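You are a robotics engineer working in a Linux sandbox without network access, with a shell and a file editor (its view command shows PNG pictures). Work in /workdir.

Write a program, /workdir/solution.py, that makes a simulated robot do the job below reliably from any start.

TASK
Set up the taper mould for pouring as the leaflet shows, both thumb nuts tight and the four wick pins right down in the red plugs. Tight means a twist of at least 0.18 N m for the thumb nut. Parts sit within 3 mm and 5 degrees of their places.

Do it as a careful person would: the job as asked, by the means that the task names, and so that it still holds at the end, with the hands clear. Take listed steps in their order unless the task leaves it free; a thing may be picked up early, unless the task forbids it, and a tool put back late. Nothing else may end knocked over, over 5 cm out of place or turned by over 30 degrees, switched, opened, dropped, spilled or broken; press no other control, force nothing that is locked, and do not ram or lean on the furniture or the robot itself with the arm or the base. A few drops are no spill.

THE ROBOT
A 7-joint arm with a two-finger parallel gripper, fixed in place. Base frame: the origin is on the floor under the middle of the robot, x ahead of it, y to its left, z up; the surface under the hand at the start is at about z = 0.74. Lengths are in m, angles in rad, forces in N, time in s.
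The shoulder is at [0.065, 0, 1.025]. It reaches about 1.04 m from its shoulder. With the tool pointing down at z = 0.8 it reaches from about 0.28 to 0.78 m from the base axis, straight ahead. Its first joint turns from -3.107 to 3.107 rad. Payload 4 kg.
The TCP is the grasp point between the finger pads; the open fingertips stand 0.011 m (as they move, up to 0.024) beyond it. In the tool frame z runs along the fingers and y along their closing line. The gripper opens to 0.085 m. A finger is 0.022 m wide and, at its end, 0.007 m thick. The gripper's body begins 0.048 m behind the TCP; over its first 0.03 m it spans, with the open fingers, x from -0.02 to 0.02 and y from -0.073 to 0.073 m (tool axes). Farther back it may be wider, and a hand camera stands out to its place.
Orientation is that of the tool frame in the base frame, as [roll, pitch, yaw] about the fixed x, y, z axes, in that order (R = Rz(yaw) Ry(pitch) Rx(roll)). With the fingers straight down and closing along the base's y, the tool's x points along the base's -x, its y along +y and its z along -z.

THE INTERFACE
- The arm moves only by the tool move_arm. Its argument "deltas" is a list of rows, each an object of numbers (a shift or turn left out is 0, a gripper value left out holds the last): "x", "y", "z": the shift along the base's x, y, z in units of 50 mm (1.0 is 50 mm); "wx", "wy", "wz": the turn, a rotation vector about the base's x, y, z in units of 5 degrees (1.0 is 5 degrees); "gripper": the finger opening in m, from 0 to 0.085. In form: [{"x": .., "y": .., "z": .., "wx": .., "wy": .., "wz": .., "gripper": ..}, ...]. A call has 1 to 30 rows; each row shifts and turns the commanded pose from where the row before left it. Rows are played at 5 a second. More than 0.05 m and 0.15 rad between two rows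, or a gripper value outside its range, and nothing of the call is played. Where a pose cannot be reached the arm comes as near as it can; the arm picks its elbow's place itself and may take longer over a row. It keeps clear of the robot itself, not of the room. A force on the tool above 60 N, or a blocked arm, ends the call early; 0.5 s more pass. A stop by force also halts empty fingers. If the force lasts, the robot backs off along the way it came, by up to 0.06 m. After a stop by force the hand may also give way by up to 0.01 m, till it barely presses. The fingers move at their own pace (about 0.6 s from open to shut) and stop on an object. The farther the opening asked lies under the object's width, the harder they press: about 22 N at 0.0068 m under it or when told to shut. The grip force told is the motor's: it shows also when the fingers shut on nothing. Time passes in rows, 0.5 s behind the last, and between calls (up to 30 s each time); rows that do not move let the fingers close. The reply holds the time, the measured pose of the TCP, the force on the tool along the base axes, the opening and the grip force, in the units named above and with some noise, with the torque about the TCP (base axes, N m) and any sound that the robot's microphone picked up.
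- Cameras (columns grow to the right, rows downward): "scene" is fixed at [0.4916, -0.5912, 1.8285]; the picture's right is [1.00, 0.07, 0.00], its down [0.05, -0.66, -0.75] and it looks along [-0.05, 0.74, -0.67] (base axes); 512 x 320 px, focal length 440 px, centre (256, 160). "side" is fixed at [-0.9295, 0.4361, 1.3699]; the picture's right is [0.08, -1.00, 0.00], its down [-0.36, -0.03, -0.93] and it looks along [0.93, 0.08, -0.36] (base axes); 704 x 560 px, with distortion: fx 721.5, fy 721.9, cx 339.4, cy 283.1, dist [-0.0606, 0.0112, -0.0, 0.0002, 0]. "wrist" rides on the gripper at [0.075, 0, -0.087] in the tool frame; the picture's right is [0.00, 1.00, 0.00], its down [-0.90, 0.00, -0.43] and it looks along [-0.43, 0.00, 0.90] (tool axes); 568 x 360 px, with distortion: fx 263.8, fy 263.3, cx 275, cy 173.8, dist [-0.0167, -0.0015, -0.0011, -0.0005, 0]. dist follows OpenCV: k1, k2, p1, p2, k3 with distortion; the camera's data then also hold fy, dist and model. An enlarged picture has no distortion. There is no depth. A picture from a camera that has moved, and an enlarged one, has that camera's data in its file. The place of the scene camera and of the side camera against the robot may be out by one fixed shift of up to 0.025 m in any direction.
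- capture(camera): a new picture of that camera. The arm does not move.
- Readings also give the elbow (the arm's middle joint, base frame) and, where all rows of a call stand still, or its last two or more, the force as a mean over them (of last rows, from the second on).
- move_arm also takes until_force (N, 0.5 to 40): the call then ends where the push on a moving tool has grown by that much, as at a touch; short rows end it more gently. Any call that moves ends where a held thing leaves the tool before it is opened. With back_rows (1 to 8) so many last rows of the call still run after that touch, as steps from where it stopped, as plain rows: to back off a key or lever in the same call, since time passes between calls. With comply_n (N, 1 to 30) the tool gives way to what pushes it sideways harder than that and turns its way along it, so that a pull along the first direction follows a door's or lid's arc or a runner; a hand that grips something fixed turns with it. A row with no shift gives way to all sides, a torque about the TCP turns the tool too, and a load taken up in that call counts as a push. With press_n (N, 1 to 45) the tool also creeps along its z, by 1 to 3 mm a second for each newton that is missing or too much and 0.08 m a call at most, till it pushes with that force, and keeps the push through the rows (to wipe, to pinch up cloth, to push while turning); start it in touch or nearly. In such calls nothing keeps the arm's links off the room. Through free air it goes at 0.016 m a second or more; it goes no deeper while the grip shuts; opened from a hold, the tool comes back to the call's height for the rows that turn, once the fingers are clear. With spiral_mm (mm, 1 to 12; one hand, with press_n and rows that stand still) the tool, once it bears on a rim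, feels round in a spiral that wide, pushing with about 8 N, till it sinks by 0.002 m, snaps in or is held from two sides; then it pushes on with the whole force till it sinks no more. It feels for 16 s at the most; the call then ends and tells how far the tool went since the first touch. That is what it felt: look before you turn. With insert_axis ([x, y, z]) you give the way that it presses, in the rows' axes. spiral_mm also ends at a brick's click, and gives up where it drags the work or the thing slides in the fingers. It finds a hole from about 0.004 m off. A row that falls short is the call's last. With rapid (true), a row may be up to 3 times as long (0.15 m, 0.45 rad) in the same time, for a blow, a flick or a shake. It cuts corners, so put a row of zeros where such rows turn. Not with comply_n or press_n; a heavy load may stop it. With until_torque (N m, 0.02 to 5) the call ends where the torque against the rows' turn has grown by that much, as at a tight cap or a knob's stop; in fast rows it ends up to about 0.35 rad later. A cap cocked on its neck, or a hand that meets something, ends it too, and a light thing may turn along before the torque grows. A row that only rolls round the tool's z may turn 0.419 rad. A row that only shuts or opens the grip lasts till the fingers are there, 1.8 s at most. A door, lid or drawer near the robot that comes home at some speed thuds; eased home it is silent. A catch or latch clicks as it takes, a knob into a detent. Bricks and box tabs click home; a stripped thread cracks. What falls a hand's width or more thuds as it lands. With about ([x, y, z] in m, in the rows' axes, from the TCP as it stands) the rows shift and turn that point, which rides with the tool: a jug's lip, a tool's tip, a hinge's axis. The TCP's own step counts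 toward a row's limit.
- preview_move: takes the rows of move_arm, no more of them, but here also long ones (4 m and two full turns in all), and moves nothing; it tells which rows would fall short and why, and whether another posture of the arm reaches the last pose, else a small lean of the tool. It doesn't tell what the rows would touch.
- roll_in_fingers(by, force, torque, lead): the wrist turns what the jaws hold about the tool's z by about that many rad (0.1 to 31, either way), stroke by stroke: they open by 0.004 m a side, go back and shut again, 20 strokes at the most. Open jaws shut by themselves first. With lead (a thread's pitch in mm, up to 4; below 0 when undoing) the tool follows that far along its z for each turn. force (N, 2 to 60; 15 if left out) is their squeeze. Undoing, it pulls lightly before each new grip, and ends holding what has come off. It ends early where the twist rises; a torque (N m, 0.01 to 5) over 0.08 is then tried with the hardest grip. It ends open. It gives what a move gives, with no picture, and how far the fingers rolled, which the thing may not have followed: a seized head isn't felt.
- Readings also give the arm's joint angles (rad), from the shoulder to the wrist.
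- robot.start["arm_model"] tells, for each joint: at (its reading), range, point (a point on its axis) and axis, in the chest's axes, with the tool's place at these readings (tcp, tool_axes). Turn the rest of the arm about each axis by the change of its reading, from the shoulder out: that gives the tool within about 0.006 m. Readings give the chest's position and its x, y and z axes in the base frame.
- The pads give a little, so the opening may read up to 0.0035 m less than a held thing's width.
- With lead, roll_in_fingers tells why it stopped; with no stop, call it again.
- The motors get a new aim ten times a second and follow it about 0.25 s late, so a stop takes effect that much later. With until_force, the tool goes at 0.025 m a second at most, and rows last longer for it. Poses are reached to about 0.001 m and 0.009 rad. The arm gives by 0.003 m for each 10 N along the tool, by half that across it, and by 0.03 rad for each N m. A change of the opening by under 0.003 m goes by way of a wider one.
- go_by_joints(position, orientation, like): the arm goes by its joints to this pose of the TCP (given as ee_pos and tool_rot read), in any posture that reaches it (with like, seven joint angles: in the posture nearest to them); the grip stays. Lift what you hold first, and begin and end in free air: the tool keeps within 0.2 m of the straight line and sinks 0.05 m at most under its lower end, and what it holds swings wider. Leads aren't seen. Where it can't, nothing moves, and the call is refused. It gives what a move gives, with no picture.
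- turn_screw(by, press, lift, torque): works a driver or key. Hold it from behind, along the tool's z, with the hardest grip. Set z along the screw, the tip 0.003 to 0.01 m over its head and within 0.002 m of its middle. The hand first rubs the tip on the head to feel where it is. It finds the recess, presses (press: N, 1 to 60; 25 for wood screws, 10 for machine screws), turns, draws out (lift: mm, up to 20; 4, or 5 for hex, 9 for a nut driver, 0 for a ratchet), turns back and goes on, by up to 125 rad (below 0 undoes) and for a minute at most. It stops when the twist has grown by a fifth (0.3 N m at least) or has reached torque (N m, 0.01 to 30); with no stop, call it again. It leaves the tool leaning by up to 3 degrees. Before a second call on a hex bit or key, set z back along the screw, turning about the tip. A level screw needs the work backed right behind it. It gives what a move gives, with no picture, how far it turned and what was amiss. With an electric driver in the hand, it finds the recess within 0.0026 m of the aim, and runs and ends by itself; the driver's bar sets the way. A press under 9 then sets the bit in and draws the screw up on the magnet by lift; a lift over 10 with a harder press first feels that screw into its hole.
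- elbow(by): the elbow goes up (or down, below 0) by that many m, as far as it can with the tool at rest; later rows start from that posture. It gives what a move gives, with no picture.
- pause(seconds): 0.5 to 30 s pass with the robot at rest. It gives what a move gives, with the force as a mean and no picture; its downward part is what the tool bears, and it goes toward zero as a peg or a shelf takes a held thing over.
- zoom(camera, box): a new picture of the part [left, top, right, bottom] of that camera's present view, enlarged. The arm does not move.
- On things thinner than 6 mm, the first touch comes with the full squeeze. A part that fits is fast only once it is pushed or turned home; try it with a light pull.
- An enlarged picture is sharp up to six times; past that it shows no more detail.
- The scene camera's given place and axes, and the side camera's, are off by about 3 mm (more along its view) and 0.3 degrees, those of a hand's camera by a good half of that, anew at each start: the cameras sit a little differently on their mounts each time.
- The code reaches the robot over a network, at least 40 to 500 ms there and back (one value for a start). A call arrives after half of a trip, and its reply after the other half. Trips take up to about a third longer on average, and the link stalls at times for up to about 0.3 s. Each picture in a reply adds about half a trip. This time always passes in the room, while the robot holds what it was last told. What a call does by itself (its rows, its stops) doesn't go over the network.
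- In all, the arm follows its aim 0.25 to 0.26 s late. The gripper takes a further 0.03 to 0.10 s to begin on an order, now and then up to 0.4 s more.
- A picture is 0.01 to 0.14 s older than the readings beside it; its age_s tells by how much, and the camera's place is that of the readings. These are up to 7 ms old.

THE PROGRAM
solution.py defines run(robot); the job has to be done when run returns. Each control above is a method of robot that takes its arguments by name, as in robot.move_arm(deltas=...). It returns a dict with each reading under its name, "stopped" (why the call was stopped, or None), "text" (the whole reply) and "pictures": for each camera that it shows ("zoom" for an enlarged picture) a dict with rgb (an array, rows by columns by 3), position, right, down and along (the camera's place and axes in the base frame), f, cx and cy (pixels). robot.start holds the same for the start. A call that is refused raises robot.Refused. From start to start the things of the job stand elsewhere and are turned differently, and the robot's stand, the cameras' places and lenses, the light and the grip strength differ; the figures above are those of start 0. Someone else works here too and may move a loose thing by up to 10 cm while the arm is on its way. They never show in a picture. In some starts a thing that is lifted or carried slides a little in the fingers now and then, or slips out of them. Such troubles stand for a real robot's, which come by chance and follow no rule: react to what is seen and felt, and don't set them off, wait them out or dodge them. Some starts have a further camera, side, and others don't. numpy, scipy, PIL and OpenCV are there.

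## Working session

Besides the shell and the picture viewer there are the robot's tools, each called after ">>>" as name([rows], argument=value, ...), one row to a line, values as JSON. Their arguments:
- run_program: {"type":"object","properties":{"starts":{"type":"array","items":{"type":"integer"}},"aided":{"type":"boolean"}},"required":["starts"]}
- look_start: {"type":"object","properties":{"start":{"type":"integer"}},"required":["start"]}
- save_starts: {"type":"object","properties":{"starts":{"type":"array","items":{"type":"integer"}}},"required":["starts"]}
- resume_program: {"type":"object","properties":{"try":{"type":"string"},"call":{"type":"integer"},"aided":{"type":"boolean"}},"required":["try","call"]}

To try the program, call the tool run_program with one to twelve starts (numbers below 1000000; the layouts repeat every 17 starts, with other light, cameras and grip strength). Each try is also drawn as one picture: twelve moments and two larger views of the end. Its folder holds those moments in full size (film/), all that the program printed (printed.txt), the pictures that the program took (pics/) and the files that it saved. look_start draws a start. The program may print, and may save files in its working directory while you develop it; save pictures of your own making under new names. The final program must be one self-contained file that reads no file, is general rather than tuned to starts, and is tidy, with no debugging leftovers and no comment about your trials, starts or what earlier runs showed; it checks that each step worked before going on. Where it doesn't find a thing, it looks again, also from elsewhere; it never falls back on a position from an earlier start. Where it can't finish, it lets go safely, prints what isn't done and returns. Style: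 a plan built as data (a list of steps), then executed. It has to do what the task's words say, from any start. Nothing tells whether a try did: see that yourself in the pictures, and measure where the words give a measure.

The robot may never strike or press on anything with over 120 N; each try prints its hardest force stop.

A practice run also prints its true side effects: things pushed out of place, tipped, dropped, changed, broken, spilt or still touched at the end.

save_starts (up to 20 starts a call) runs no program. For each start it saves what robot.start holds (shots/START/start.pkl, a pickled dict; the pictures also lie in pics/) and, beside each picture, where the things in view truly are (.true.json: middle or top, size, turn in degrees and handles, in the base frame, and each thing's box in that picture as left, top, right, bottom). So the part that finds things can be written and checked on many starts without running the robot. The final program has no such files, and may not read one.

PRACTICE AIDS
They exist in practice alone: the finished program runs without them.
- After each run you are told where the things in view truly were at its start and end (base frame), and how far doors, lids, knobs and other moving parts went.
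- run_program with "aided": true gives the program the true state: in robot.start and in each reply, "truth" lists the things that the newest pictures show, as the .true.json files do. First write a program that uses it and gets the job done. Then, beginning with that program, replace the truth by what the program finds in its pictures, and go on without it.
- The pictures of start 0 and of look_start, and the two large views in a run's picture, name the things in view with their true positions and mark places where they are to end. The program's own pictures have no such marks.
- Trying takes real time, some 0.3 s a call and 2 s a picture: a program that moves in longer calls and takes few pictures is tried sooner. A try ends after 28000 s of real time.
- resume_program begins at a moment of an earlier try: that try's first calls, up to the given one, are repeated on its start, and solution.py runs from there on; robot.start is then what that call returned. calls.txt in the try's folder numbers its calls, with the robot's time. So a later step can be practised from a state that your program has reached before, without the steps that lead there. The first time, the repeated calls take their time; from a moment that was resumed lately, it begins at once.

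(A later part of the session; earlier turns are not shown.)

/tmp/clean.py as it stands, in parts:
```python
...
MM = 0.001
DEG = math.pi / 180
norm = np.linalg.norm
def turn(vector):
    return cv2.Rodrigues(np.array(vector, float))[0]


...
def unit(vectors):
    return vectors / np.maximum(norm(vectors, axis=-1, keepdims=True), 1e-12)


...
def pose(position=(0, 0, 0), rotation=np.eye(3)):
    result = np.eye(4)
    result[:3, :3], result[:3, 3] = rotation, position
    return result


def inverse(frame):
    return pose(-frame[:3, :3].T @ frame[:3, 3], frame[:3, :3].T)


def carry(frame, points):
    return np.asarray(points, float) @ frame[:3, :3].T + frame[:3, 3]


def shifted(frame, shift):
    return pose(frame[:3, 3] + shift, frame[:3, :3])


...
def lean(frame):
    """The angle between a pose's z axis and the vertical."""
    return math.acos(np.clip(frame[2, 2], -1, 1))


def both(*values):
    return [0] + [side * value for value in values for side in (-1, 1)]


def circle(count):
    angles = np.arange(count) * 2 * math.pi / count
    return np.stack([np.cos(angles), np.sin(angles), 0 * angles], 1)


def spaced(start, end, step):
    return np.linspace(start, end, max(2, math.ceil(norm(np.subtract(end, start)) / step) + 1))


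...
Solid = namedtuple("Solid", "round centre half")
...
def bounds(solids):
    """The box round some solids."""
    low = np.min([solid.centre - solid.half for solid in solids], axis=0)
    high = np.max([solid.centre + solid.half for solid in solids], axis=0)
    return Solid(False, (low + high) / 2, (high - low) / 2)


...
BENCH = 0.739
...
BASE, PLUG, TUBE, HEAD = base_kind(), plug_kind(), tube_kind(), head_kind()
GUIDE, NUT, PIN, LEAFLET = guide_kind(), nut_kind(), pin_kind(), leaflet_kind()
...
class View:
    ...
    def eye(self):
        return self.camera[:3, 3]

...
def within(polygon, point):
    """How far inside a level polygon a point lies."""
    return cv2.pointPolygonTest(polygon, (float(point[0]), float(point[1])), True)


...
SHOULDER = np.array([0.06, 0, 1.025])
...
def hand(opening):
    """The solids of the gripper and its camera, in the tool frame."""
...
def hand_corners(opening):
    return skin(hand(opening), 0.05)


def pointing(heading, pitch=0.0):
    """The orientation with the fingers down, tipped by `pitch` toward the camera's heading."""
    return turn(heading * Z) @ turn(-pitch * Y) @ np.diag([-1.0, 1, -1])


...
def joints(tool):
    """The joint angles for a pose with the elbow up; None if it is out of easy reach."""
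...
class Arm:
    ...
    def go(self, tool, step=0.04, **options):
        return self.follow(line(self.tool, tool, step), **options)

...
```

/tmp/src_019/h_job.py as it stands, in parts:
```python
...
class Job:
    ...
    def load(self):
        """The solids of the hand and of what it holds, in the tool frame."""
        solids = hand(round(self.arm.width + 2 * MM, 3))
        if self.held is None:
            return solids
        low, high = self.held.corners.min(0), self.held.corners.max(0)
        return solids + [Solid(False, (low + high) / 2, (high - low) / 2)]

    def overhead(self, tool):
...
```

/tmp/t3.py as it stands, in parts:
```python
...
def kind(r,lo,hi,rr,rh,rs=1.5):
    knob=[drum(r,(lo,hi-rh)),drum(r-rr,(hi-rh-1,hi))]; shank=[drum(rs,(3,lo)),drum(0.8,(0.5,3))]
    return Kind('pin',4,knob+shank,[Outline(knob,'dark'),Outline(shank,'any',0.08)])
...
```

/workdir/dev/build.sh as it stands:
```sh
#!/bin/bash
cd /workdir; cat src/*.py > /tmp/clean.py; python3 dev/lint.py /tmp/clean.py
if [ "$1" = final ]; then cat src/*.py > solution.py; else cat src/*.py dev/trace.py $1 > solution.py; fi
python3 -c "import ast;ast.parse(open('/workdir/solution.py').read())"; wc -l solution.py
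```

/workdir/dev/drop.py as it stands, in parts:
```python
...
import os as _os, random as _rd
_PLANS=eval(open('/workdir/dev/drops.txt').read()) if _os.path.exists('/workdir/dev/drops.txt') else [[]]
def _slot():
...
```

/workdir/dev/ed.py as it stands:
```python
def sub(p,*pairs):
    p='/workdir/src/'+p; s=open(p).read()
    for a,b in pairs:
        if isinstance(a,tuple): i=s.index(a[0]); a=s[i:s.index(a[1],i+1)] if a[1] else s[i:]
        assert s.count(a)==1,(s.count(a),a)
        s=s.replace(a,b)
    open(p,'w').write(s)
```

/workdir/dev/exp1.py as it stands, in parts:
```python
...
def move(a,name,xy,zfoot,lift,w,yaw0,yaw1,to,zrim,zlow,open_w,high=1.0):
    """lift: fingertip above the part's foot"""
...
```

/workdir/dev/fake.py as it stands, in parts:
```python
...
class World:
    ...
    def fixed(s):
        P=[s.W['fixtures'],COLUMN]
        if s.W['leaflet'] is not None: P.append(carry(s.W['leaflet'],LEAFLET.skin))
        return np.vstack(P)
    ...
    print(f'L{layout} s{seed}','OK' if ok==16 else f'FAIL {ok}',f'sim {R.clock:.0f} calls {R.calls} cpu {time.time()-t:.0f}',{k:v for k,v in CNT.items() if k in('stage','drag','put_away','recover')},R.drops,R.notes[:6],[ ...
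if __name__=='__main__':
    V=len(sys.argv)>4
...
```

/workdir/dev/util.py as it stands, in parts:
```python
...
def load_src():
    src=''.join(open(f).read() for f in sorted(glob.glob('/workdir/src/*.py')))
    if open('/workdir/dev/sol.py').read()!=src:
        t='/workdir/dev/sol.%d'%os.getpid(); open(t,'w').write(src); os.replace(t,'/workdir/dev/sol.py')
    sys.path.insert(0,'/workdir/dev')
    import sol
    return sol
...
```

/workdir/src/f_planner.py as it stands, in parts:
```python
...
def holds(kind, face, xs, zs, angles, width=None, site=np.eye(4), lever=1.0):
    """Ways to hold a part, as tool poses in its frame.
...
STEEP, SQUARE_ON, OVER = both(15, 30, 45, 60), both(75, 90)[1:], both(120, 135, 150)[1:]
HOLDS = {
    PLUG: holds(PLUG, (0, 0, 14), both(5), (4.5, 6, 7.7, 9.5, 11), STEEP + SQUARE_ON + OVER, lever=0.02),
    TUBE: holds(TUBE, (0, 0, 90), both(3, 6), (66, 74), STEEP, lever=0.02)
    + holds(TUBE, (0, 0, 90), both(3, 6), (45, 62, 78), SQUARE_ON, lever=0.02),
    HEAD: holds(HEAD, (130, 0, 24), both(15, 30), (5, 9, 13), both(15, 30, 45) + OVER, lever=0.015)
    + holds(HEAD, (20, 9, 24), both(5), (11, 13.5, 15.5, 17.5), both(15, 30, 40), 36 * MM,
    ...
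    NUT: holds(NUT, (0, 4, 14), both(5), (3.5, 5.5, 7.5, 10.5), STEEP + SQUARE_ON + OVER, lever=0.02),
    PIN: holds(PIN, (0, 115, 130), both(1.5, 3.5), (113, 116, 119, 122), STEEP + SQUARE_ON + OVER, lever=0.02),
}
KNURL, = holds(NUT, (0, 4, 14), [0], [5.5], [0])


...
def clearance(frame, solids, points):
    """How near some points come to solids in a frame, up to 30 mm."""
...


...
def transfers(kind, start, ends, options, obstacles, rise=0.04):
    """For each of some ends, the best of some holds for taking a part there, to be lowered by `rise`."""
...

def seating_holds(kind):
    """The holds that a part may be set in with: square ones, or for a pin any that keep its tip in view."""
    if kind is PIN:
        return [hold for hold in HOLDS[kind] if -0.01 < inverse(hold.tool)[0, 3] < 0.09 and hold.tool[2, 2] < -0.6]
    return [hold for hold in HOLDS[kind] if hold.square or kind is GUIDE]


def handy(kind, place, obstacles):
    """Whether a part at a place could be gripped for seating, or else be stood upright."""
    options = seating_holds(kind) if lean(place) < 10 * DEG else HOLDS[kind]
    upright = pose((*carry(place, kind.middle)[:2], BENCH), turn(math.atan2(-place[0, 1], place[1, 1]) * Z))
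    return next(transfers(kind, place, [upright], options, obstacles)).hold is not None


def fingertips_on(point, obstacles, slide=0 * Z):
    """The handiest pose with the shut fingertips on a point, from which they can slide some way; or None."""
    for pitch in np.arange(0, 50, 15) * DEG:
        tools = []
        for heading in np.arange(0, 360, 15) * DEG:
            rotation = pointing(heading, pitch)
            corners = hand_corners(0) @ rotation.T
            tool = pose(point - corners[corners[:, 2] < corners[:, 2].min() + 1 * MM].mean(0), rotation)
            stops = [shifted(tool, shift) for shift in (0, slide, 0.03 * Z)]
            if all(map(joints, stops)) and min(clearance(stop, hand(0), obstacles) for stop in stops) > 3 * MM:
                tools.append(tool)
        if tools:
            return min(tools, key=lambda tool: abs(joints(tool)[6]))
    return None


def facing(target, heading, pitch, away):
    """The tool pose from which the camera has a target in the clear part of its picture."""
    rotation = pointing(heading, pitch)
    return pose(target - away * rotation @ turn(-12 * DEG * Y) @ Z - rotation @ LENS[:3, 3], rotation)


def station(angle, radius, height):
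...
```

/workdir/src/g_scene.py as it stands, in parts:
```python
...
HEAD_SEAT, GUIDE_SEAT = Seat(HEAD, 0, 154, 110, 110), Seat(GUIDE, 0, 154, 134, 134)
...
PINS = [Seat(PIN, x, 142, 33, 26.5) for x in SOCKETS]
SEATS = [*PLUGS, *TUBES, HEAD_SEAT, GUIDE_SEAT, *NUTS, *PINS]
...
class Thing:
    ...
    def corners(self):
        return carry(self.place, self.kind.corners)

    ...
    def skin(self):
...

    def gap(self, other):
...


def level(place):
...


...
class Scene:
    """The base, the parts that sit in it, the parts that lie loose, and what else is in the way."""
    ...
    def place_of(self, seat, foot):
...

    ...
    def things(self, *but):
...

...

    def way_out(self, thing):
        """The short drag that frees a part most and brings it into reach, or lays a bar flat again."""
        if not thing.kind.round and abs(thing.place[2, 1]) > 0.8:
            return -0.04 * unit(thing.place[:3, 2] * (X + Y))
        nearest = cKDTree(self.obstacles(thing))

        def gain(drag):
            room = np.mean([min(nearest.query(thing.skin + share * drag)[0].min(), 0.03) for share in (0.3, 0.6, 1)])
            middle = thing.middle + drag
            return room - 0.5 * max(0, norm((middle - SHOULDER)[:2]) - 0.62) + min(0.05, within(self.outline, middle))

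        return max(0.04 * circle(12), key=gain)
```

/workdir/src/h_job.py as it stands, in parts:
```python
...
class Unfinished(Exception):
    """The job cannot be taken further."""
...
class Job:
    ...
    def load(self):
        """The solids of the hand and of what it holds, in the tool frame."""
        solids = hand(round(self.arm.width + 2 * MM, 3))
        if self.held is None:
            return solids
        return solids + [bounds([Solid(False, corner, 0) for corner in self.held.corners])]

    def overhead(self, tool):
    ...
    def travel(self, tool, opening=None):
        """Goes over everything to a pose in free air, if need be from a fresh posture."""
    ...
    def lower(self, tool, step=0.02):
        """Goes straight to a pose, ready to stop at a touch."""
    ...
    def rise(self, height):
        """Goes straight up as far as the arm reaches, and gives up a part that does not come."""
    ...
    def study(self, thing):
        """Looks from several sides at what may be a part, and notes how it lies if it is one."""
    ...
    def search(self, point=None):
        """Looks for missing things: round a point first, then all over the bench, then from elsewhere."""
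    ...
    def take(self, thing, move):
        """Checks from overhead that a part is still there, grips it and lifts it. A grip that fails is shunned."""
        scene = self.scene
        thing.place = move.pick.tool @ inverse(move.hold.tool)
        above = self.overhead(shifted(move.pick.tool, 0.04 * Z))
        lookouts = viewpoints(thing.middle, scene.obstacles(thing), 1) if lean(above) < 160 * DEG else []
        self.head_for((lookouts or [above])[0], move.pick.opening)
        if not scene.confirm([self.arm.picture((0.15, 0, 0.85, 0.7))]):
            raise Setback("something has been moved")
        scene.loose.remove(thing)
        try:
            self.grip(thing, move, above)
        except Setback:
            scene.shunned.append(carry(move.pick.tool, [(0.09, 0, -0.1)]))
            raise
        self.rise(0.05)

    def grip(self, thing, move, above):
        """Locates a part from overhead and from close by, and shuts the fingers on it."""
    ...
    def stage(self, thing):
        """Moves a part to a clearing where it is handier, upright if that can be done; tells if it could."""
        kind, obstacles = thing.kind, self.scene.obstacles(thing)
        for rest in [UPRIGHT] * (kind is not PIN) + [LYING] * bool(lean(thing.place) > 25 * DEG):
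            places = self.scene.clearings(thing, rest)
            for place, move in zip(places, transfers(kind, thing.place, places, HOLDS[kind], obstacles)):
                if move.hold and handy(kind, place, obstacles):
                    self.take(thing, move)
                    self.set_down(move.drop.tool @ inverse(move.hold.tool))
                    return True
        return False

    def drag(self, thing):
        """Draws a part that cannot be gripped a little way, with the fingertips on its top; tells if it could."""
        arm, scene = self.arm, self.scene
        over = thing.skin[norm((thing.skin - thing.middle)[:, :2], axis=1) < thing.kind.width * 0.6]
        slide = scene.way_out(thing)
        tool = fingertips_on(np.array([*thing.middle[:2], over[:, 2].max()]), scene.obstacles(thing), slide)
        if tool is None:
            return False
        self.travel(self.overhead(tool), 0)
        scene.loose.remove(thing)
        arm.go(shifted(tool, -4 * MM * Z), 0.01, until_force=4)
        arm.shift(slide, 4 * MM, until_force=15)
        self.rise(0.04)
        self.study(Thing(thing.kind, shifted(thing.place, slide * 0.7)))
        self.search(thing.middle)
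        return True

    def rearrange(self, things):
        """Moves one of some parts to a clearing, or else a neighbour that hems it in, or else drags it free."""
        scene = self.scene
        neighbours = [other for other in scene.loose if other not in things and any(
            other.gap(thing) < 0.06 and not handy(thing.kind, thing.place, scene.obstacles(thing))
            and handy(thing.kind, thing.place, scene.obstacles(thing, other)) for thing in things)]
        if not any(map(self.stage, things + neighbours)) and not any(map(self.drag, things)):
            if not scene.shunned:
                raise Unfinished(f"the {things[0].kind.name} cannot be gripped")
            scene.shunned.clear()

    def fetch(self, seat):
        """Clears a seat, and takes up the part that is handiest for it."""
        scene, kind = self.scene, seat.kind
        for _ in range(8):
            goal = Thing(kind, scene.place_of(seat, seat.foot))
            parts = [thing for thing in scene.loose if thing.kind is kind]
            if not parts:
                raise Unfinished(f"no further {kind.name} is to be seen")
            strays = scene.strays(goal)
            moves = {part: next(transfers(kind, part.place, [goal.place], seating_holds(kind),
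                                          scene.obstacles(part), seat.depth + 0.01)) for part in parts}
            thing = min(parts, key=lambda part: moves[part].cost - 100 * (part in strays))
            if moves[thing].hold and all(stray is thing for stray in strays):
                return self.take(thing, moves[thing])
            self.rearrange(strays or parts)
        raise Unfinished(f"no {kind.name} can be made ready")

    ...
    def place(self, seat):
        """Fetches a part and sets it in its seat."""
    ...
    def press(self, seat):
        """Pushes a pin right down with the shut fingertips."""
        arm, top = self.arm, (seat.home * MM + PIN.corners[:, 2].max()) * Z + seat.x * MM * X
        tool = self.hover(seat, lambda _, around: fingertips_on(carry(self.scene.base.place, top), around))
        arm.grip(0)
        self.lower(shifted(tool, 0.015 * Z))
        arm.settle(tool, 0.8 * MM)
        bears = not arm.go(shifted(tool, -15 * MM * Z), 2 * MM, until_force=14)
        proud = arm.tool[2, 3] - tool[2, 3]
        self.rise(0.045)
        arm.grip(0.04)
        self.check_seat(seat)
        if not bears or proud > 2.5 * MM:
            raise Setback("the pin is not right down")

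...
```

```bash
cd /workdir && python3 - <<'EOF'
import sys; sys.path.insert(0,'/workdir/dev')
from ed import sub
sub('h_job.py',("""        return solids + [bounds([Solid(False, corner, 0) for corner in self.held.corners])]
""","""        low, high = self.held.corners.min(0), self.held.corners.max(0)
        return solids + [Solid(False, (low + high) / 2, (high - low) / 2)]
"""))
EOF
grep -n -A60 "PRACTICE DROP" runs/019_start120/trace.txt | grep -v "^.*#[0-9]" | cut -c1-260 | tail -30; ls runs/019_start120 runs/019_start120/film
```

```text
938:** PRACTICE DROP nut [583.9 -51.6 942.5]
939-!! Setback the nut has left the fingers
940-> recover
942-> inspect
949-     fit base pics [736, 738, 741] q0.91 d [-0.0  0.1  0.0] rot [-0.0 -0.0  0.0] foot0.0 err [ 0.6 -0.1  0.1] i236
950-     fit nut pics [736, 738, 741] q0.07 d [-0.3 -0.6 -3.1] rot [ 0.3  0.1 -0.0] foot138.9 err [230.4  -1.9  -5.0] i237
951-     fit nut pics [736, 738, 741] q0.06 d [ 0.4  0.1  2.3] rot [-0.4  0.7 -0.0] foot148.3 err [231.1  -1.2   4.4] i238
952-     fit nut pics [736, 738, 741] q0.70 d [-0.4  0.1  0.6] rot [-0.5 -0.7  0.0] foot142.6 err [ 0.4  1.2 -1.3] i239
953-     fit nut pics [736, 738, 741] q0.70 d [-0.4  0.2 -3.4] rot [-0.4 -0.7  0.0] foot142.6 err [ 0.4  1.3 -1.3] i240
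954-> search
961-     find nut pics 744 757 c27 cpu1 q0.72 [596.0 -58.0 749.0] l0 e270;
962-> study ('nut', [596.0, -58.0, 749.0], 0)
967-     examine nut pics 759 765 c28 cpu1 q0.90 [596.0 -58.0 748.0] l2 e270;
968-   stock missing [] leaflet True [('pin', 2, 1), ('pin', 4, 1), ('pin', 3, 0), ('pin', 2, 1), ('nut', 270, 2)]
969-> place ('nut', 115)
970-> fetch ('nut', 115)
971-> stage ('nut', [596.0, -58.0, 748.0], 2)
972-> drag ('nut', [596.0, -58.0, 748.0], 2)
973-!! Unfinished the nut cannot be gripped
974-> leave
runs/019_start120:
calls.txt
charts.pkl
film
film.png
fits.pkl
pics
printed.txt
scene.pkl
solution.py
trace.txt

runs/019_start120/film:
00_0s.png
01_37s.png
02_139s.png
03_205s.png
04_340s.png
05_479s.png
06_765s.png
07_1101s.png
08_1359s.png
09_1610s.png
10_1994s.png
11_2226s.png
```

View /workdir/runs/019_start120/film.png

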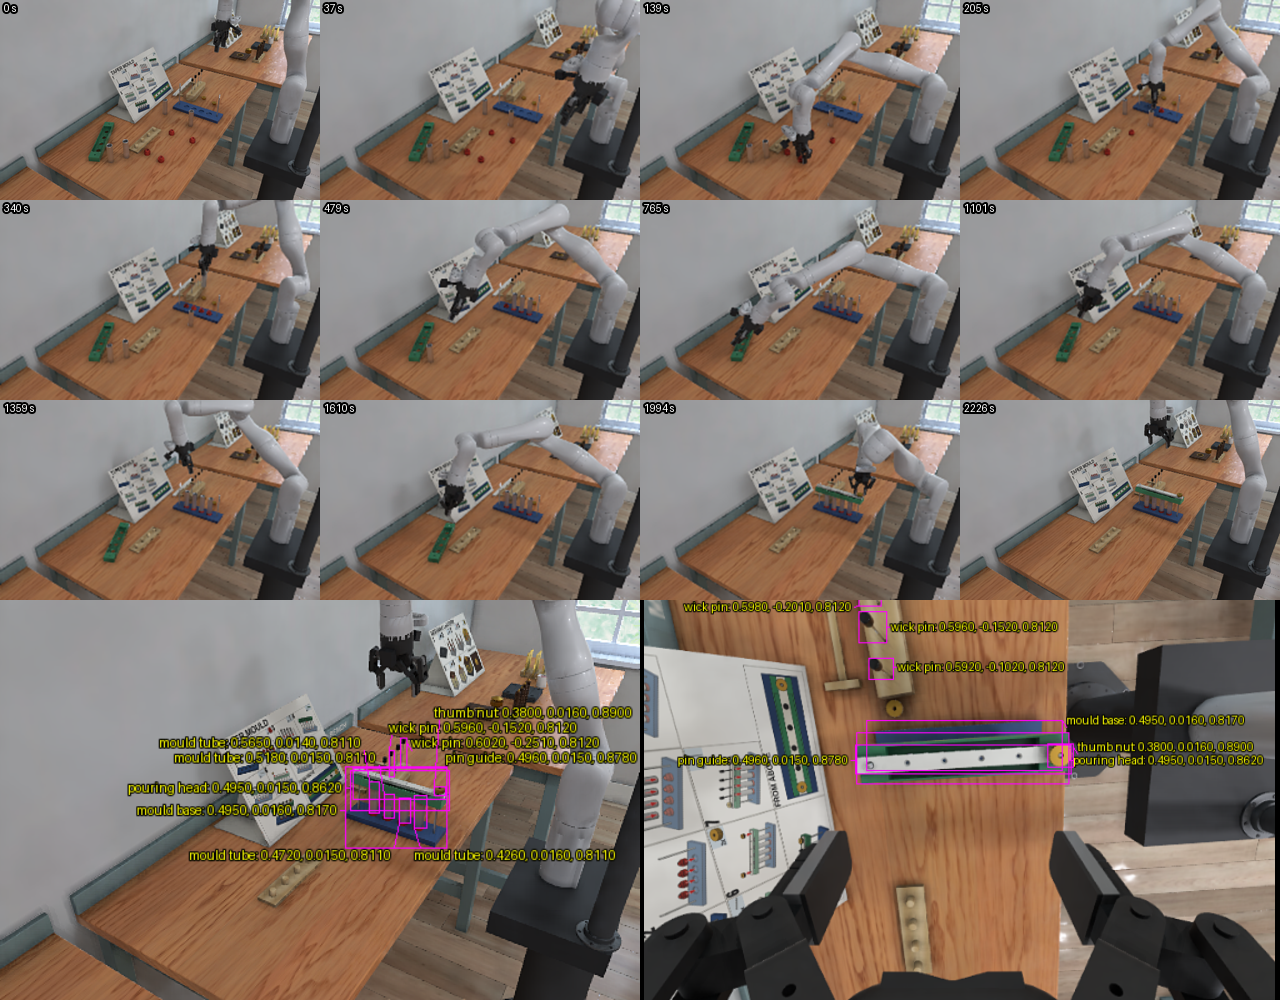

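```bash
cd /workdir/dev && cat > /tmp/e2.py <<'EOF'
import sys; sys.path.insert(0,'/workdir/dev')
from ed import sub
sub('f_planner.py',
("""    PIN: holds(PIN, (0, 115, 130), both(1.5, 3.5), (113, 116, 119, 122), STEEP + SQUARE_ON + OVER, lever=0.02),
""","""    PIN: holds(PIN, (0, 115, 130), both(1.5, 3.5), (113, 116, 119, 122), STEEP + SQUARE_ON + OVER, lever=0.02)
    + [hold._replace(cost=hold.cost + 3)
       for hold in holds(PIN, (0, 5, 115), both(1, 3), (30, 50, 70, 90), both(60, 75, 90, 105, 120)[1:], 3 * MM)],
"""),
(("def seating_holds","def facing("),'''def seating_holds(kind):
    """The holds that a part may be set in with: square ones, or for a pin those on its knob that show its tip."""
    if kind is PIN:
        return [hold for hold in HOLDS[kind]
                if hold.width == kind.width and -0.01 < inverse(hold.tool)[0, 3] < 0.09 and hold.tool[2, 2] < -0.6]
    return [hold for hold in HOLDS[kind] if hold.square or kind is GUIDE]


def fingertips_on(point, thing, obstacles, slide=0 * Z):
    """The handiest pose with the shut fingertips on a point at a thing, from which they can slide some way; or None."""
    near = obstacles[norm(obstacles[:, :2] - point[:2], axis=1) < 0.4]
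    for pitch in np.array(both(10, 20, 30, 45, 60)) * DEG:
        tools = []
        for heading in np.arange(0, 360, 15) * DEG:
            rotation = pointing(heading, pitch)
            corners = hand_corners(0) @ rotation.T
            tools.append(pose(point - corners[corners[:, 2] < corners[:, 2].min() + 1 * MM].mean(0), rotation))
        for tool in sorted(filter(joints, tools), key=lambda tool: abs(joints(tool)[6])):
            stops = [shifted(tool, shift) for shift in (0, slide, slide / 2, 0.04 * Z, slide + 0.04 * Z)]
            if (tool[2, 3] > point[2] and all(joints(stop) and clearance(stop, hand(0), near) > 2 * MM for stop in stops)
                    and clearance(tool, hand(0), thing.skin) > -3 * MM):
                return tool
    return None


def contacts(thing, slide):
    """Where the fingertips can take a part along a slide: low behind it, or else on its top."""
    ahead, skin_points = unit(slide), thing.skin - thing.middle
    lane = skin_points[np.abs(skin_points @ np.cross(Z, ahead)) < 0.011]
    points = [((lane @ ahead).min() - 0.013) * ahead + (lane[:, 2].min() + 3 * MM) * Z]
    for aside in np.vstack([0 * Z, thing.kind.width / 3 * circle(4)]):
        points.append(aside + skin_points[norm((skin_points - aside)[:, :2], axis=1) < 8 * MM, 2].max(initial=0) * Z)
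    return thing.middle + points


'''))
sub('g_scene.py',
(("    def way_out(",None),'''    def handy(self, kind, place, obstacles):
        """Whether a part at a place could be gripped for seating, or else be stood upright."""
        options = seating_holds(kind) if lean(place) < 10 * DEG or kind is PIN else HOLDS[kind]
        end = pose((*carry(place, kind.middle)[:2], BENCH), turn(math.atan2(-place[0, 1], place[1, 1]) * Z))
        if kind is PIN:
            end = next(self.place_of(seat, seat.entry) for seat in PINS if seat not in self.seated)
        return next(transfers(kind, place, [end], options, obstacles)).hold is not None

    def ways_out(self, thing):
        """Free slides for a part, those first that give it most room within reach. A bar on its side is laid flat."""
        if not thing.kind.round and abs(thing.place[2, 1]) > 0.8:
            return [-0.04 * unit(thing.place[:3, 2] * (X + Y))]
        obstacles = self.obstacles(thing)
        obstacles = obstacles[obstacles[:, 2] > thing.skin[:, 2].min() + 2 * MM]
        nearest = cKDTree(obstacles[:, :2])

        def room(slide):
            return min(clearance(shifted(thing.place, step), thing.kind.solids, obstacles)
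                       for step in spaced(0 * Z, slide, 8 * MM))

        def gain(slide):
            middle = thing.middle + slide
            beyond = max(0, norm((middle - SHOULDER)[:2]) - 0.62)
            return min(nearest.query(middle[:2])[0], 0.08) - beyond + 2 * min(0.05, within(self.outline, middle))

        least = min(0, room(0 * Z)) - 2 * MM
        slides = sorted(np.vstack([0.035 * circle(16), 0.07 * circle(16)]), key=gain, reverse=True)
        return [slide for slide in slides if room(slide) > least and within(self.outline, thing.middle + slide) > 0.02]

    def from_under(self, thing, tool):
        """The shift that brings a part out from under the head, to the side that the tool is on."""
        local = carry(inverse(self.base.place), thing.skin)
        side = np.sign(carry(inverse(self.base.place), tool[:3, 3] - 0.1 * tool[:3, 2])[1])
        under = (np.abs(local[:, :2]) < HEAD.solids[0].half[:2] + 4 * MM).all(1) & (local[:, 2] < 0.1)
        if HEAD_SEAT not in self.seated or not under.any():
            return 0 * Z
        return side * (HEAD.width / 2 + 0.012 - (side * local[:, 1]).min()) * self.base.place[:3, 1]
'''))
sub('h_job.py',
("""            raise
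        self.rise(0.05)
""","""            raise
        shift = scene.from_under(thing, self.arm.tool)
        if shift.any():
            self.rise(0.012)
            self.arm.shift(shift, 5 * MM, until_force=8)
        self.rise(0.05)
"""),
("if move.hold and handy(kind, place, obstacles)","if move.hold and self.scene.handy(kind, place, obstacles)"),
(("    def drag(self","    def fetch("),'''    def drag(self, thing):
        """Slides a part that cannot be gripped a little way with the shut fingertips; tells if it could."""
        arm, scene, obstacles = self.arm, self.scene, self.scene.obstacles(thing)
        options = ((fingertips_on(point, thing, obstacles, slide), slide, point)
                   for slide in scene.ways_out(thing)[:14] for point in contacts(thing, slide))
        tool, slide, point = next((option for option in options if option[0] is not None), (None,) * 3)
        if tool is None:
            return False
        self.travel(self.overhead(tool), 0)
        scene.loose.remove(thing)
        on_top = point[2] > thing.middle[2]
        if not arm.go(shifted(tool, -5 * MM * on_top * Z), 0.01, until_force=3):
            arm.shift(-1.5 * MM * Z)
        arm.shift(slide, 4 * MM, until_force=10)
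        self.rise(0.04)
        self.study(Thing(thing.kind, shifted(thing.place, slide * 0.8)))
        self.search(thing.middle)
        return True

    def rearrange(self, things):
        """Moves one of some parts to a clearing, or else a neighbour that hems it in, or else slides it free."""
        scene = self.scene
        neighbours = (other for other in list(scene.loose) if other not in things and any(
            other.gap(thing) < 0.06 and not scene.handy(thing.kind, thing.place, scene.obstacles(thing))
            and scene.handy(thing.kind, thing.place, scene.obstacles(thing, other)) for thing in things))
        if not any(map(self.stage, itertools.chain(things, neighbours))) and not any(map(self.drag, things)):
            if not scene.shunned:
                raise Unfinished(f"the {things[0].kind.name} cannot be gripped")
            scene.shunned.clear()

'''),
("lambda _, around: fingertips_on(carry(self.scene.base.place, top), around))","lambda pin, around: fingertips_on(carry(pin.place, top), pin, around))"),
("        arm, top = self.arm, (seat.home * MM + PIN.corners[:, 2].max()) * Z + seat.x * MM * X\n","        arm, top = self.arm, PIN.corners[:, 2].max() * Z\n"),
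("""        proud = arm.tool[2, 3] - tool[2, 3]
""","""        proud = arm.tool[2, 3] - tool[2, 3] + self.scene.seated[seat].place[2, 3] - BENCH - seat.home * MM
"""),
("        self.lower(shifted(tool, 0.015 * Z))\n","        self.lower(shifted(tool, 0.01 * Z))\n"),
("arm.go(shifted(tool, -15 * MM * Z), 2 * MM, until_force=14)","arm.go(shifted(tool, -0.02 * Z), 2 * MM, until_force=14)"),
)
EOF
python3 /tmp/e2.py; cd ..; sed -i 's/^\(.*\)python3 dev\/lint.py \/tmp\/clean.py/\1python3 dev\/lint.py \/tmp\/clean.py | grep -v "unused local"/' dev/build.sh; dev/build.sh; python3 -c "
import sys; sys.path.insert(0,'dev')
from util import *
S=load_src(); print({k.name:len(v) for k,v in S.HOLDS.items()}, len([h for h in S.HOLDS[S.PIN] if h.width<0.005]), len(S.seating_holds(S.PIN)))"
```

```text
long line 1125
2131 solution.py
{'plug': 196, 'tube': 118, 'head': 210, 'guide': 135, 'nut': 139, 'pin': 435} 168 80
```

```bash
cd /workdir/dev && python3 - <<'EOF'
from ed import sub
sub('f_planner.py',
("    for pitch in np.array(both(10, 20, 30, 45, 60)) * DEG:","    for pitch in np.array([0, 15, -15, 30, -30, 45, 60]) * DEG:"),
("""            if (tool[2, 3] > point[2] and all(joints(stop) and clearance(stop, hand(0), near) > 2 * MM for stop in stops)
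""","""            if (all(joints(stop) and clearance(stop, hand(0), near) > 2 * MM for stop in stops)
"""))
EOF
cat > rec.py <<'EOF'
"""Planning-only recovery test. usage: rec.py seed0 seed1 [v]"""
import sys; sys.path.insert(0,'/workdir/dev')
import fake; from fake import *
def setup(seed):
    rng=np.random.default_rng(seed); R=World(seed%17,seed,0); fake.R=R; W=R.W
    sc=Scene.__new__(Scene); sc.base=R.base; sc.seated={}; sc.loose=R.things; sc.outline=W['outline']; sc.leaflet=W['leaflet']; sc.fixtures=W['fixtures']; sc.spots=W['spots']; sc.shunned=[]
    n=rng.integers(16); seat=SEATS[n]
    for q in SEATS[:n]:
        c=[t for t in sc.loose if t.kind is q.kind]; t=c[rng.integers(len(c))]; sc.loose.remove(t); sc.seated[q]=Thing(q.kind,sc.place_of(q,q.home))
    c=[t for t in sc.loose if t.kind is seat.kind]; t=c[rng.integers(len(c))]; k=t.kind
    others=[o for o in sc.things(t)]; fixed=R.fixed(); goal=sc.place_of(seat,seat.foot)[:3,3]
    def free(x): return min(within(W['outline'],p) for p in x.corners)>0.005 and all(norm(o.middle-x.middle)>0.3 or o.gap(x)>0.2*MM and x.gap(o)>0.2*MM for o in others) and clearance(x.place,k.solids,fixed)>-1*MM
    for _ in range(1000):
        u=np.clip(rng.uniform(-0.3,1.2),0,1); at=t.middle*(1-u)+goal*u; r=rng.random()
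        Rm=np.eye(3) if r<(0.4 if k in(PLUG,NUT) else 0.15 if k is TUBE else 0.85) and k is not PIN else turn(math.pi*X) if r<0.65 and k in(PLUG,NUT) or k is HEAD and r<0.93 else turn(90*DEG*Y) if k.round else turn(90*DEG*X) if k is HEAD else np.eye(3)
        if k is PIN: Rm=turn(87.7*DEG*Y)
        Rm=turn(rng.uniform(0,7)*Z)@Rm; cz=(k.skin@Rm.T)[:,2].min()
        xy=at[:2]+rng.normal(size=2)*0.025
        x=Thing(k,pose(np.r_[xy-(Rm@k.middle)[:2],BENCH-cz],Rm))
        l=carry(inverse(sc.base.place),x.middle)
        if k.round and k is not TUBE and abs(l[0])<0.13 and abs(l[1])<0.035:
            if k is PIN:
                Rm=turn(rng.uniform(0,7)*Z)@turn(79.3*DEG*Y); x=Thing(k,pose(np.r_[xy,BENCH+0.0255]-Rm@k.middle,Rm))
            else: x.place=shifted(x.place,0.0183*Z)
        if not free(x): continue
        d=unit(np.r_[rng.normal(size=2),0])
        for _ in range(int(rng.exponential(25)) if k.round and x.skin[:,2].min()<BENCH+0.005 and x.middle[2]<BENCH+0.02 else 0):
            y=Thing(k,shifted(x.place,d*2*MM))
            if not free(y): break
            x=y
        t.place=x.place; break
    for o in c:
        if o is not t: o.later=True
    return sc,seat,t
class J(S.Job):
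    def __init__(s,sc): s.scene=sc; s.held=None; s.acts=[]; s.arm=s
    tool=np.eye(4)
    def take(s,t,m):
        s.scene.loose.remove(t); s.t=t; s.acts.append('take %s %.1f %.0f/%.0f w%.0f'%(t.kind.name,m.cost,180-lean(m.pick.tool)/DEG,180-lean(m.drop.tool)/DEG,m.hold.width*1e3)+' under'*bool(s.scene.from_under(t,m.pick.tool).any()))
    def set_down(s,p): s.t.place=p; s.scene.loose.append(s.t); s.acts.append('down l%.0f'%(lean(p)/DEG))
    def travel(s,tool,*a): s.tl=tool
    def overhead(s,t): return t
    def go(s,*a,**k): s.top=a[0][2,3]<s.tl[2,3]; return True
    def shift(s,v,*a,**k): s.slide=v
    def rise(s,h): pass
    def study(s,t): s.target.place=shifted(s.target.place,s.slide*(1 if s.top else 0.9)) if t.kind.round or abs(t.place[2,1])<0.8 else shifted(level(t.place),s.slide); s.scene.loose.append(s.target); s.acts.append('%s %.0f p%.0f'%('drag' if s.top else 'push',norm(s.slide)*1e3,180-lean(s.tl)/DEG))
    def search(s,p): pass
    def drag(s,t): s.target=t; return S.Job.drag(s,t)
def plot(sc,t,name):
    im=np.full((700,700,3),255,'u1'); P=sc.obstacles(t); P=P[np.argsort(P[:,2])]; f=lambda p:(int(350-(p[1]-t.middle[1])*1400),int(350-(p[0]-t.middle[0])*1400))
    cv2.polylines(im,[np.array([f(p[0]) for p in sc.outline])],True,(0,150,200),1)
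    for p in P: h=np.clip((p[2]-BENCH)/0.16,0,1); cv2.circle(im,f(p),2,(200*(1-h),200*(1-h),255*h),-1)
    for p in t.skin: cv2.circle(im,f(p),2,(0,160,0),-1)
    cv2.putText(im,name,(5,25),0,0.8,(0,0,0),2); cv2.imwrite(f'/tmp/rec_{name.split()[0]}.png',im)
def case(seed):
    sc,seat,t=setup(seed); j=J(sc); t0=time.time(); desc='%d L%d %s l%.0f at %s r%.0f'%(seed,seed%17,t.kind.name,lean(t.place)/DEG,(t.middle*1e3).round().tolist(),norm((t.middle-SHOULDER)[:2])*1e3); res='OK'; p0=t.place
    try:
        for q in [q for q in SEATS if q.kind is seat.kind and q not in sc.seated]:
            j.fetch(q); sc.seated[q]=Thing(q.kind,sc.place_of(q,q.home))
            if j.t is t: break
            j.acts.pop()
    except Unfinished as e:
        res='FAIL '+str(e); plot(sc,t,desc)
    print(res,desc,'cpu%.0f'%(time.time()-t0),j.acts,flush=True)
if __name__=='__main__':
    for seed in (range(*map(int,sys.argv[1].split('-'))) if '-' in sys.argv[1] else map(int,sys.argv[1].split(','))): case(seed)
EOF
cd ..; dev/build.sh; export OMP_NUM_THREADS=1; (timeout 500 python3 dev/rec.py 0-200 > /tmp/rec0.out 2>&1 &) ; timeout 500 python3 dev/rec.py 200-400 > /tmp/rec1.out 2>&1; cat /tmp/rec[01].out | cut -c1-4 | sort | uniq -c; grep -h -E "FAIL|drag|push|Error|w3'|under" /tmp/rec[01].out | cut -c1-250
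```

```text
2131 solution.py
      3 FAIL
      1 OK 0
     10 OK 1
     40 OK 2
      1 OK 3
      1 OK 4
      1 OK 5
      1 OK 6
      1 OK 7
      1 OK 9
OK 4 L4 nut l0 at [510.0, 373.0, 748.0] r584 cpu38 ['drag 70 p30', 'take nut 0.0 0/0 w26']
FAIL no nut can be made ready 8 L8 nut l180 at [591.0, 8.0, 744.0] r531 cpu65 ['drag 70 p30', 'push 35 p0', 'push 35 p0', 'push 35 p0', 'push 35 p0', 'push 35 p0', 'push 35 p0', 'push 35 p0']
OK 10 L10 pin l88 at [426.0, -209.0, 746.0] r422 cpu29 ['drag 70 p45', 'take pin 0.2 2/0 w12', 'down l90', 'take pin 9.9 45/45 w12']
FAIL the guide cannot be gripped 12 L12 guide l0 at [587.0, -139.0, 743.0] r545 cpu148 []
OK 13 L13 pin l88 at [621.0, -224.0, 746.0] r604 cpu9 ['take pin 4.3 2/0 w3', 'down l90', 'take pin 11.1 45/45 w12']
OK 18 L1 pin l88 at [556.0, -96.0, 746.0] r506 cpu21 ['drag 70 p15', 'take pin 0.3 2/0 w12', 'down l90', 'take pin 9.9 45/45 w12']
OK 20 L3 pin l88 at [491.0, -231.0, 746.0] r489 cpu10 ['take pin 3.4 2/0 w3', 'down l90', 'take pin 9.9 45/45 w12']
OK 22 L5 pin l88 at [583.0, -185.0, 746.0] r555 cpu10 ['take pin 4.3 2/0 w3', 'down l90', 'take pin 9.9 45/45 w12']
OK 26 L9 pin l88 at [538.0, 337.0, 746.0] r585 cpu11 ['take pin 6.7 2/0 w3', 'down l90', 'take pin 9.9 45/45 w12']
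OK 29 L12 pin l88 at [525.0, -58.0, 746.0] r468 cpu10 ['take pin 3.8 2/0 w3', 'down l90', 'take pin 10.2 45/45 w12']
OK 208 L4 pin l88 at [609.0, 254.0, 746.0] r605 cpu13 ['drag 70 p0', 'take pin 9.5 43/45 w12']
OK 212 L8 plug l180 at [443.0, 136.0, 756.0] r406 cpu50 ['drag 70 p45', 'take plug 8.7 45/45 w29', 'down l90', 'take plug 11.7 60/30 w29', 'down l0', 'take plug 2.3 0/0 w29']
OK 217 L13 nut l90 at [405.0, -182.0, 770.0] r389 cpu3 ['take nut 10.1 45/45 w26 under', 'down l0', 'take nut 0.0 0/0 w26']
OK 220 L16 pin l88 at [531.0, -58.0, 746.0] r475 cpu10 ['take pin 3.5 2/0 w3', 'down l90', 'take pin 9.9 45/45 w12']
OK 224 L3 pin l88 at [532.0, -10.0, 746.0] r472 cpu27 ['drag 70 p45', 'take pin 2.7 15/0 w12', 'down l90', 'take pin 9.9 45/45 w12']
OK 225 L4 pin l88 at [556.0, 329.0, 746.0] r595 cpu8 ['take pin 3.3 2/0 w3', 'down l90', 'take pin 9.9 45/45 w12']
FAIL no pin can be made ready 226 L5 pin l88 at [521.0, 82.0, 746.0] r468 cpu62 ['take pin 0.8 2/0 w12', 'down l90', 'take pin 0.1 0/0 w12', 'down l90', 'take pin 0.1 0/0 w12', 'down l90', 'take pin 0.1 0/0 w12', 'down l90', 'take pin 0.1 0/0 w12', '
OK 229 L8 head l90 at [535.0, 152.0, 763.0] r499 cpu40 ['drag 40 p0', 'take head 2.6 0/0 w48', 'down l0', 'take head 0.2 0/0 w48']
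```

```bash
cd /workdir && export OMP_NUM_THREADS=1; python3 -c "
import cv2,numpy as np
cv2.imwrite('/tmp/show.png',np.hstack([cv2.imread('/tmp/rec_%d.png'%k) for k in (8,12,226)]))"; python3 -m cProfile -s tottime dev/rec.py 4,10,212 | head -30 | cut -c1-200
```

```text
OK 4 L4 nut l0 at [510.0, 373.0, 748.0] r584 cpu34 ['drag 70 p30', 'take nut 0.0 0/0 w26']
OK 10 L10 pin l88 at [426.0, -209.0, 746.0] r422 cpu31 ['drag 70 p45', 'take pin 0.2 2/0 w12', 'down l90', 'take pin 9.9 45/45 w12']
OK 212 L8 plug l180 at [443.0, 136.0, 756.0] r406 cpu50 ['drag 70 p45', 'take plug 8.7 45/45 w29', 'down l90', 'take plug 11.7 60/30 w29', 'down l0', 'take plug 2.3 0/0 w29']
         10653156 function calls (10636931 primitive calls) in 121.800 seconds

   Ordered by: internal time

   ncalls  tottime  percall  cumtime  percall filename:lineno(function)
   453446   31.921    0.000   31.921    0.000 {method 'reduce' of 'numpy.ufunc' objects}
        8   17.159    2.145   32.238    4.030 clean.py:1375(clearings)
    11375   16.339    0.001   45.654    0.004 clean.py:120(distance)
   137421    7.125    0.000    7.251    0.000 clean.py:62(carry)
     7428    6.082    0.001   57.460    0.008 clean.py:1044(clearance)
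     3180    4.166    0.001   69.677    0.022 clean.py:1050(stance)
   250158    4.132    0.000   15.730    0.000 _linalg.py:2623(norm)
     3307    3.990    0.001    6.151    0.002 clean.py:93(off_line)
   209961    3.752    0.000    3.752    0.000 {Rodrigues}
    28602    1.709    0.000    5.537    0.000 clean.py:810(joints)
   680295    1.641    0.000    1.641    0.000 {pointPolygonTest}
   680295    1.414    0.000    3.056    0.000 clean.py:572(within)
   170703    1.404    0.000    1.881    0.000 _twodim_base_impl.py:176(eye)
    76187    1.263    0.000    2.815    0.000 clean.py:1034(strain)
   731065    1.242    0.000    4.287    0.000 clean.py:1387(<genexpr>)
   170695    1.158    0.000    3.038    0.000 clean.py:52(pose)
   102893    1.070    0.000    1.070    0.000 _methods.py:98(_clip)
     3447    0.955    0.000    3.728    0.001 clean.py:1024(twins)
     7428    0.752    0.000    1.620    0.000 clean.py:113(bounds)
   105706    0.722    0.000    1.355    0.000 fromnumeric.py:41(_wrapit)
    24112    0.709    0.000    0.776    0.000 shape_base.py:380(stack)
   208803    0.637    0.000    3.607    0.000 fromnumeric.py:51(_wrapfunc)
```

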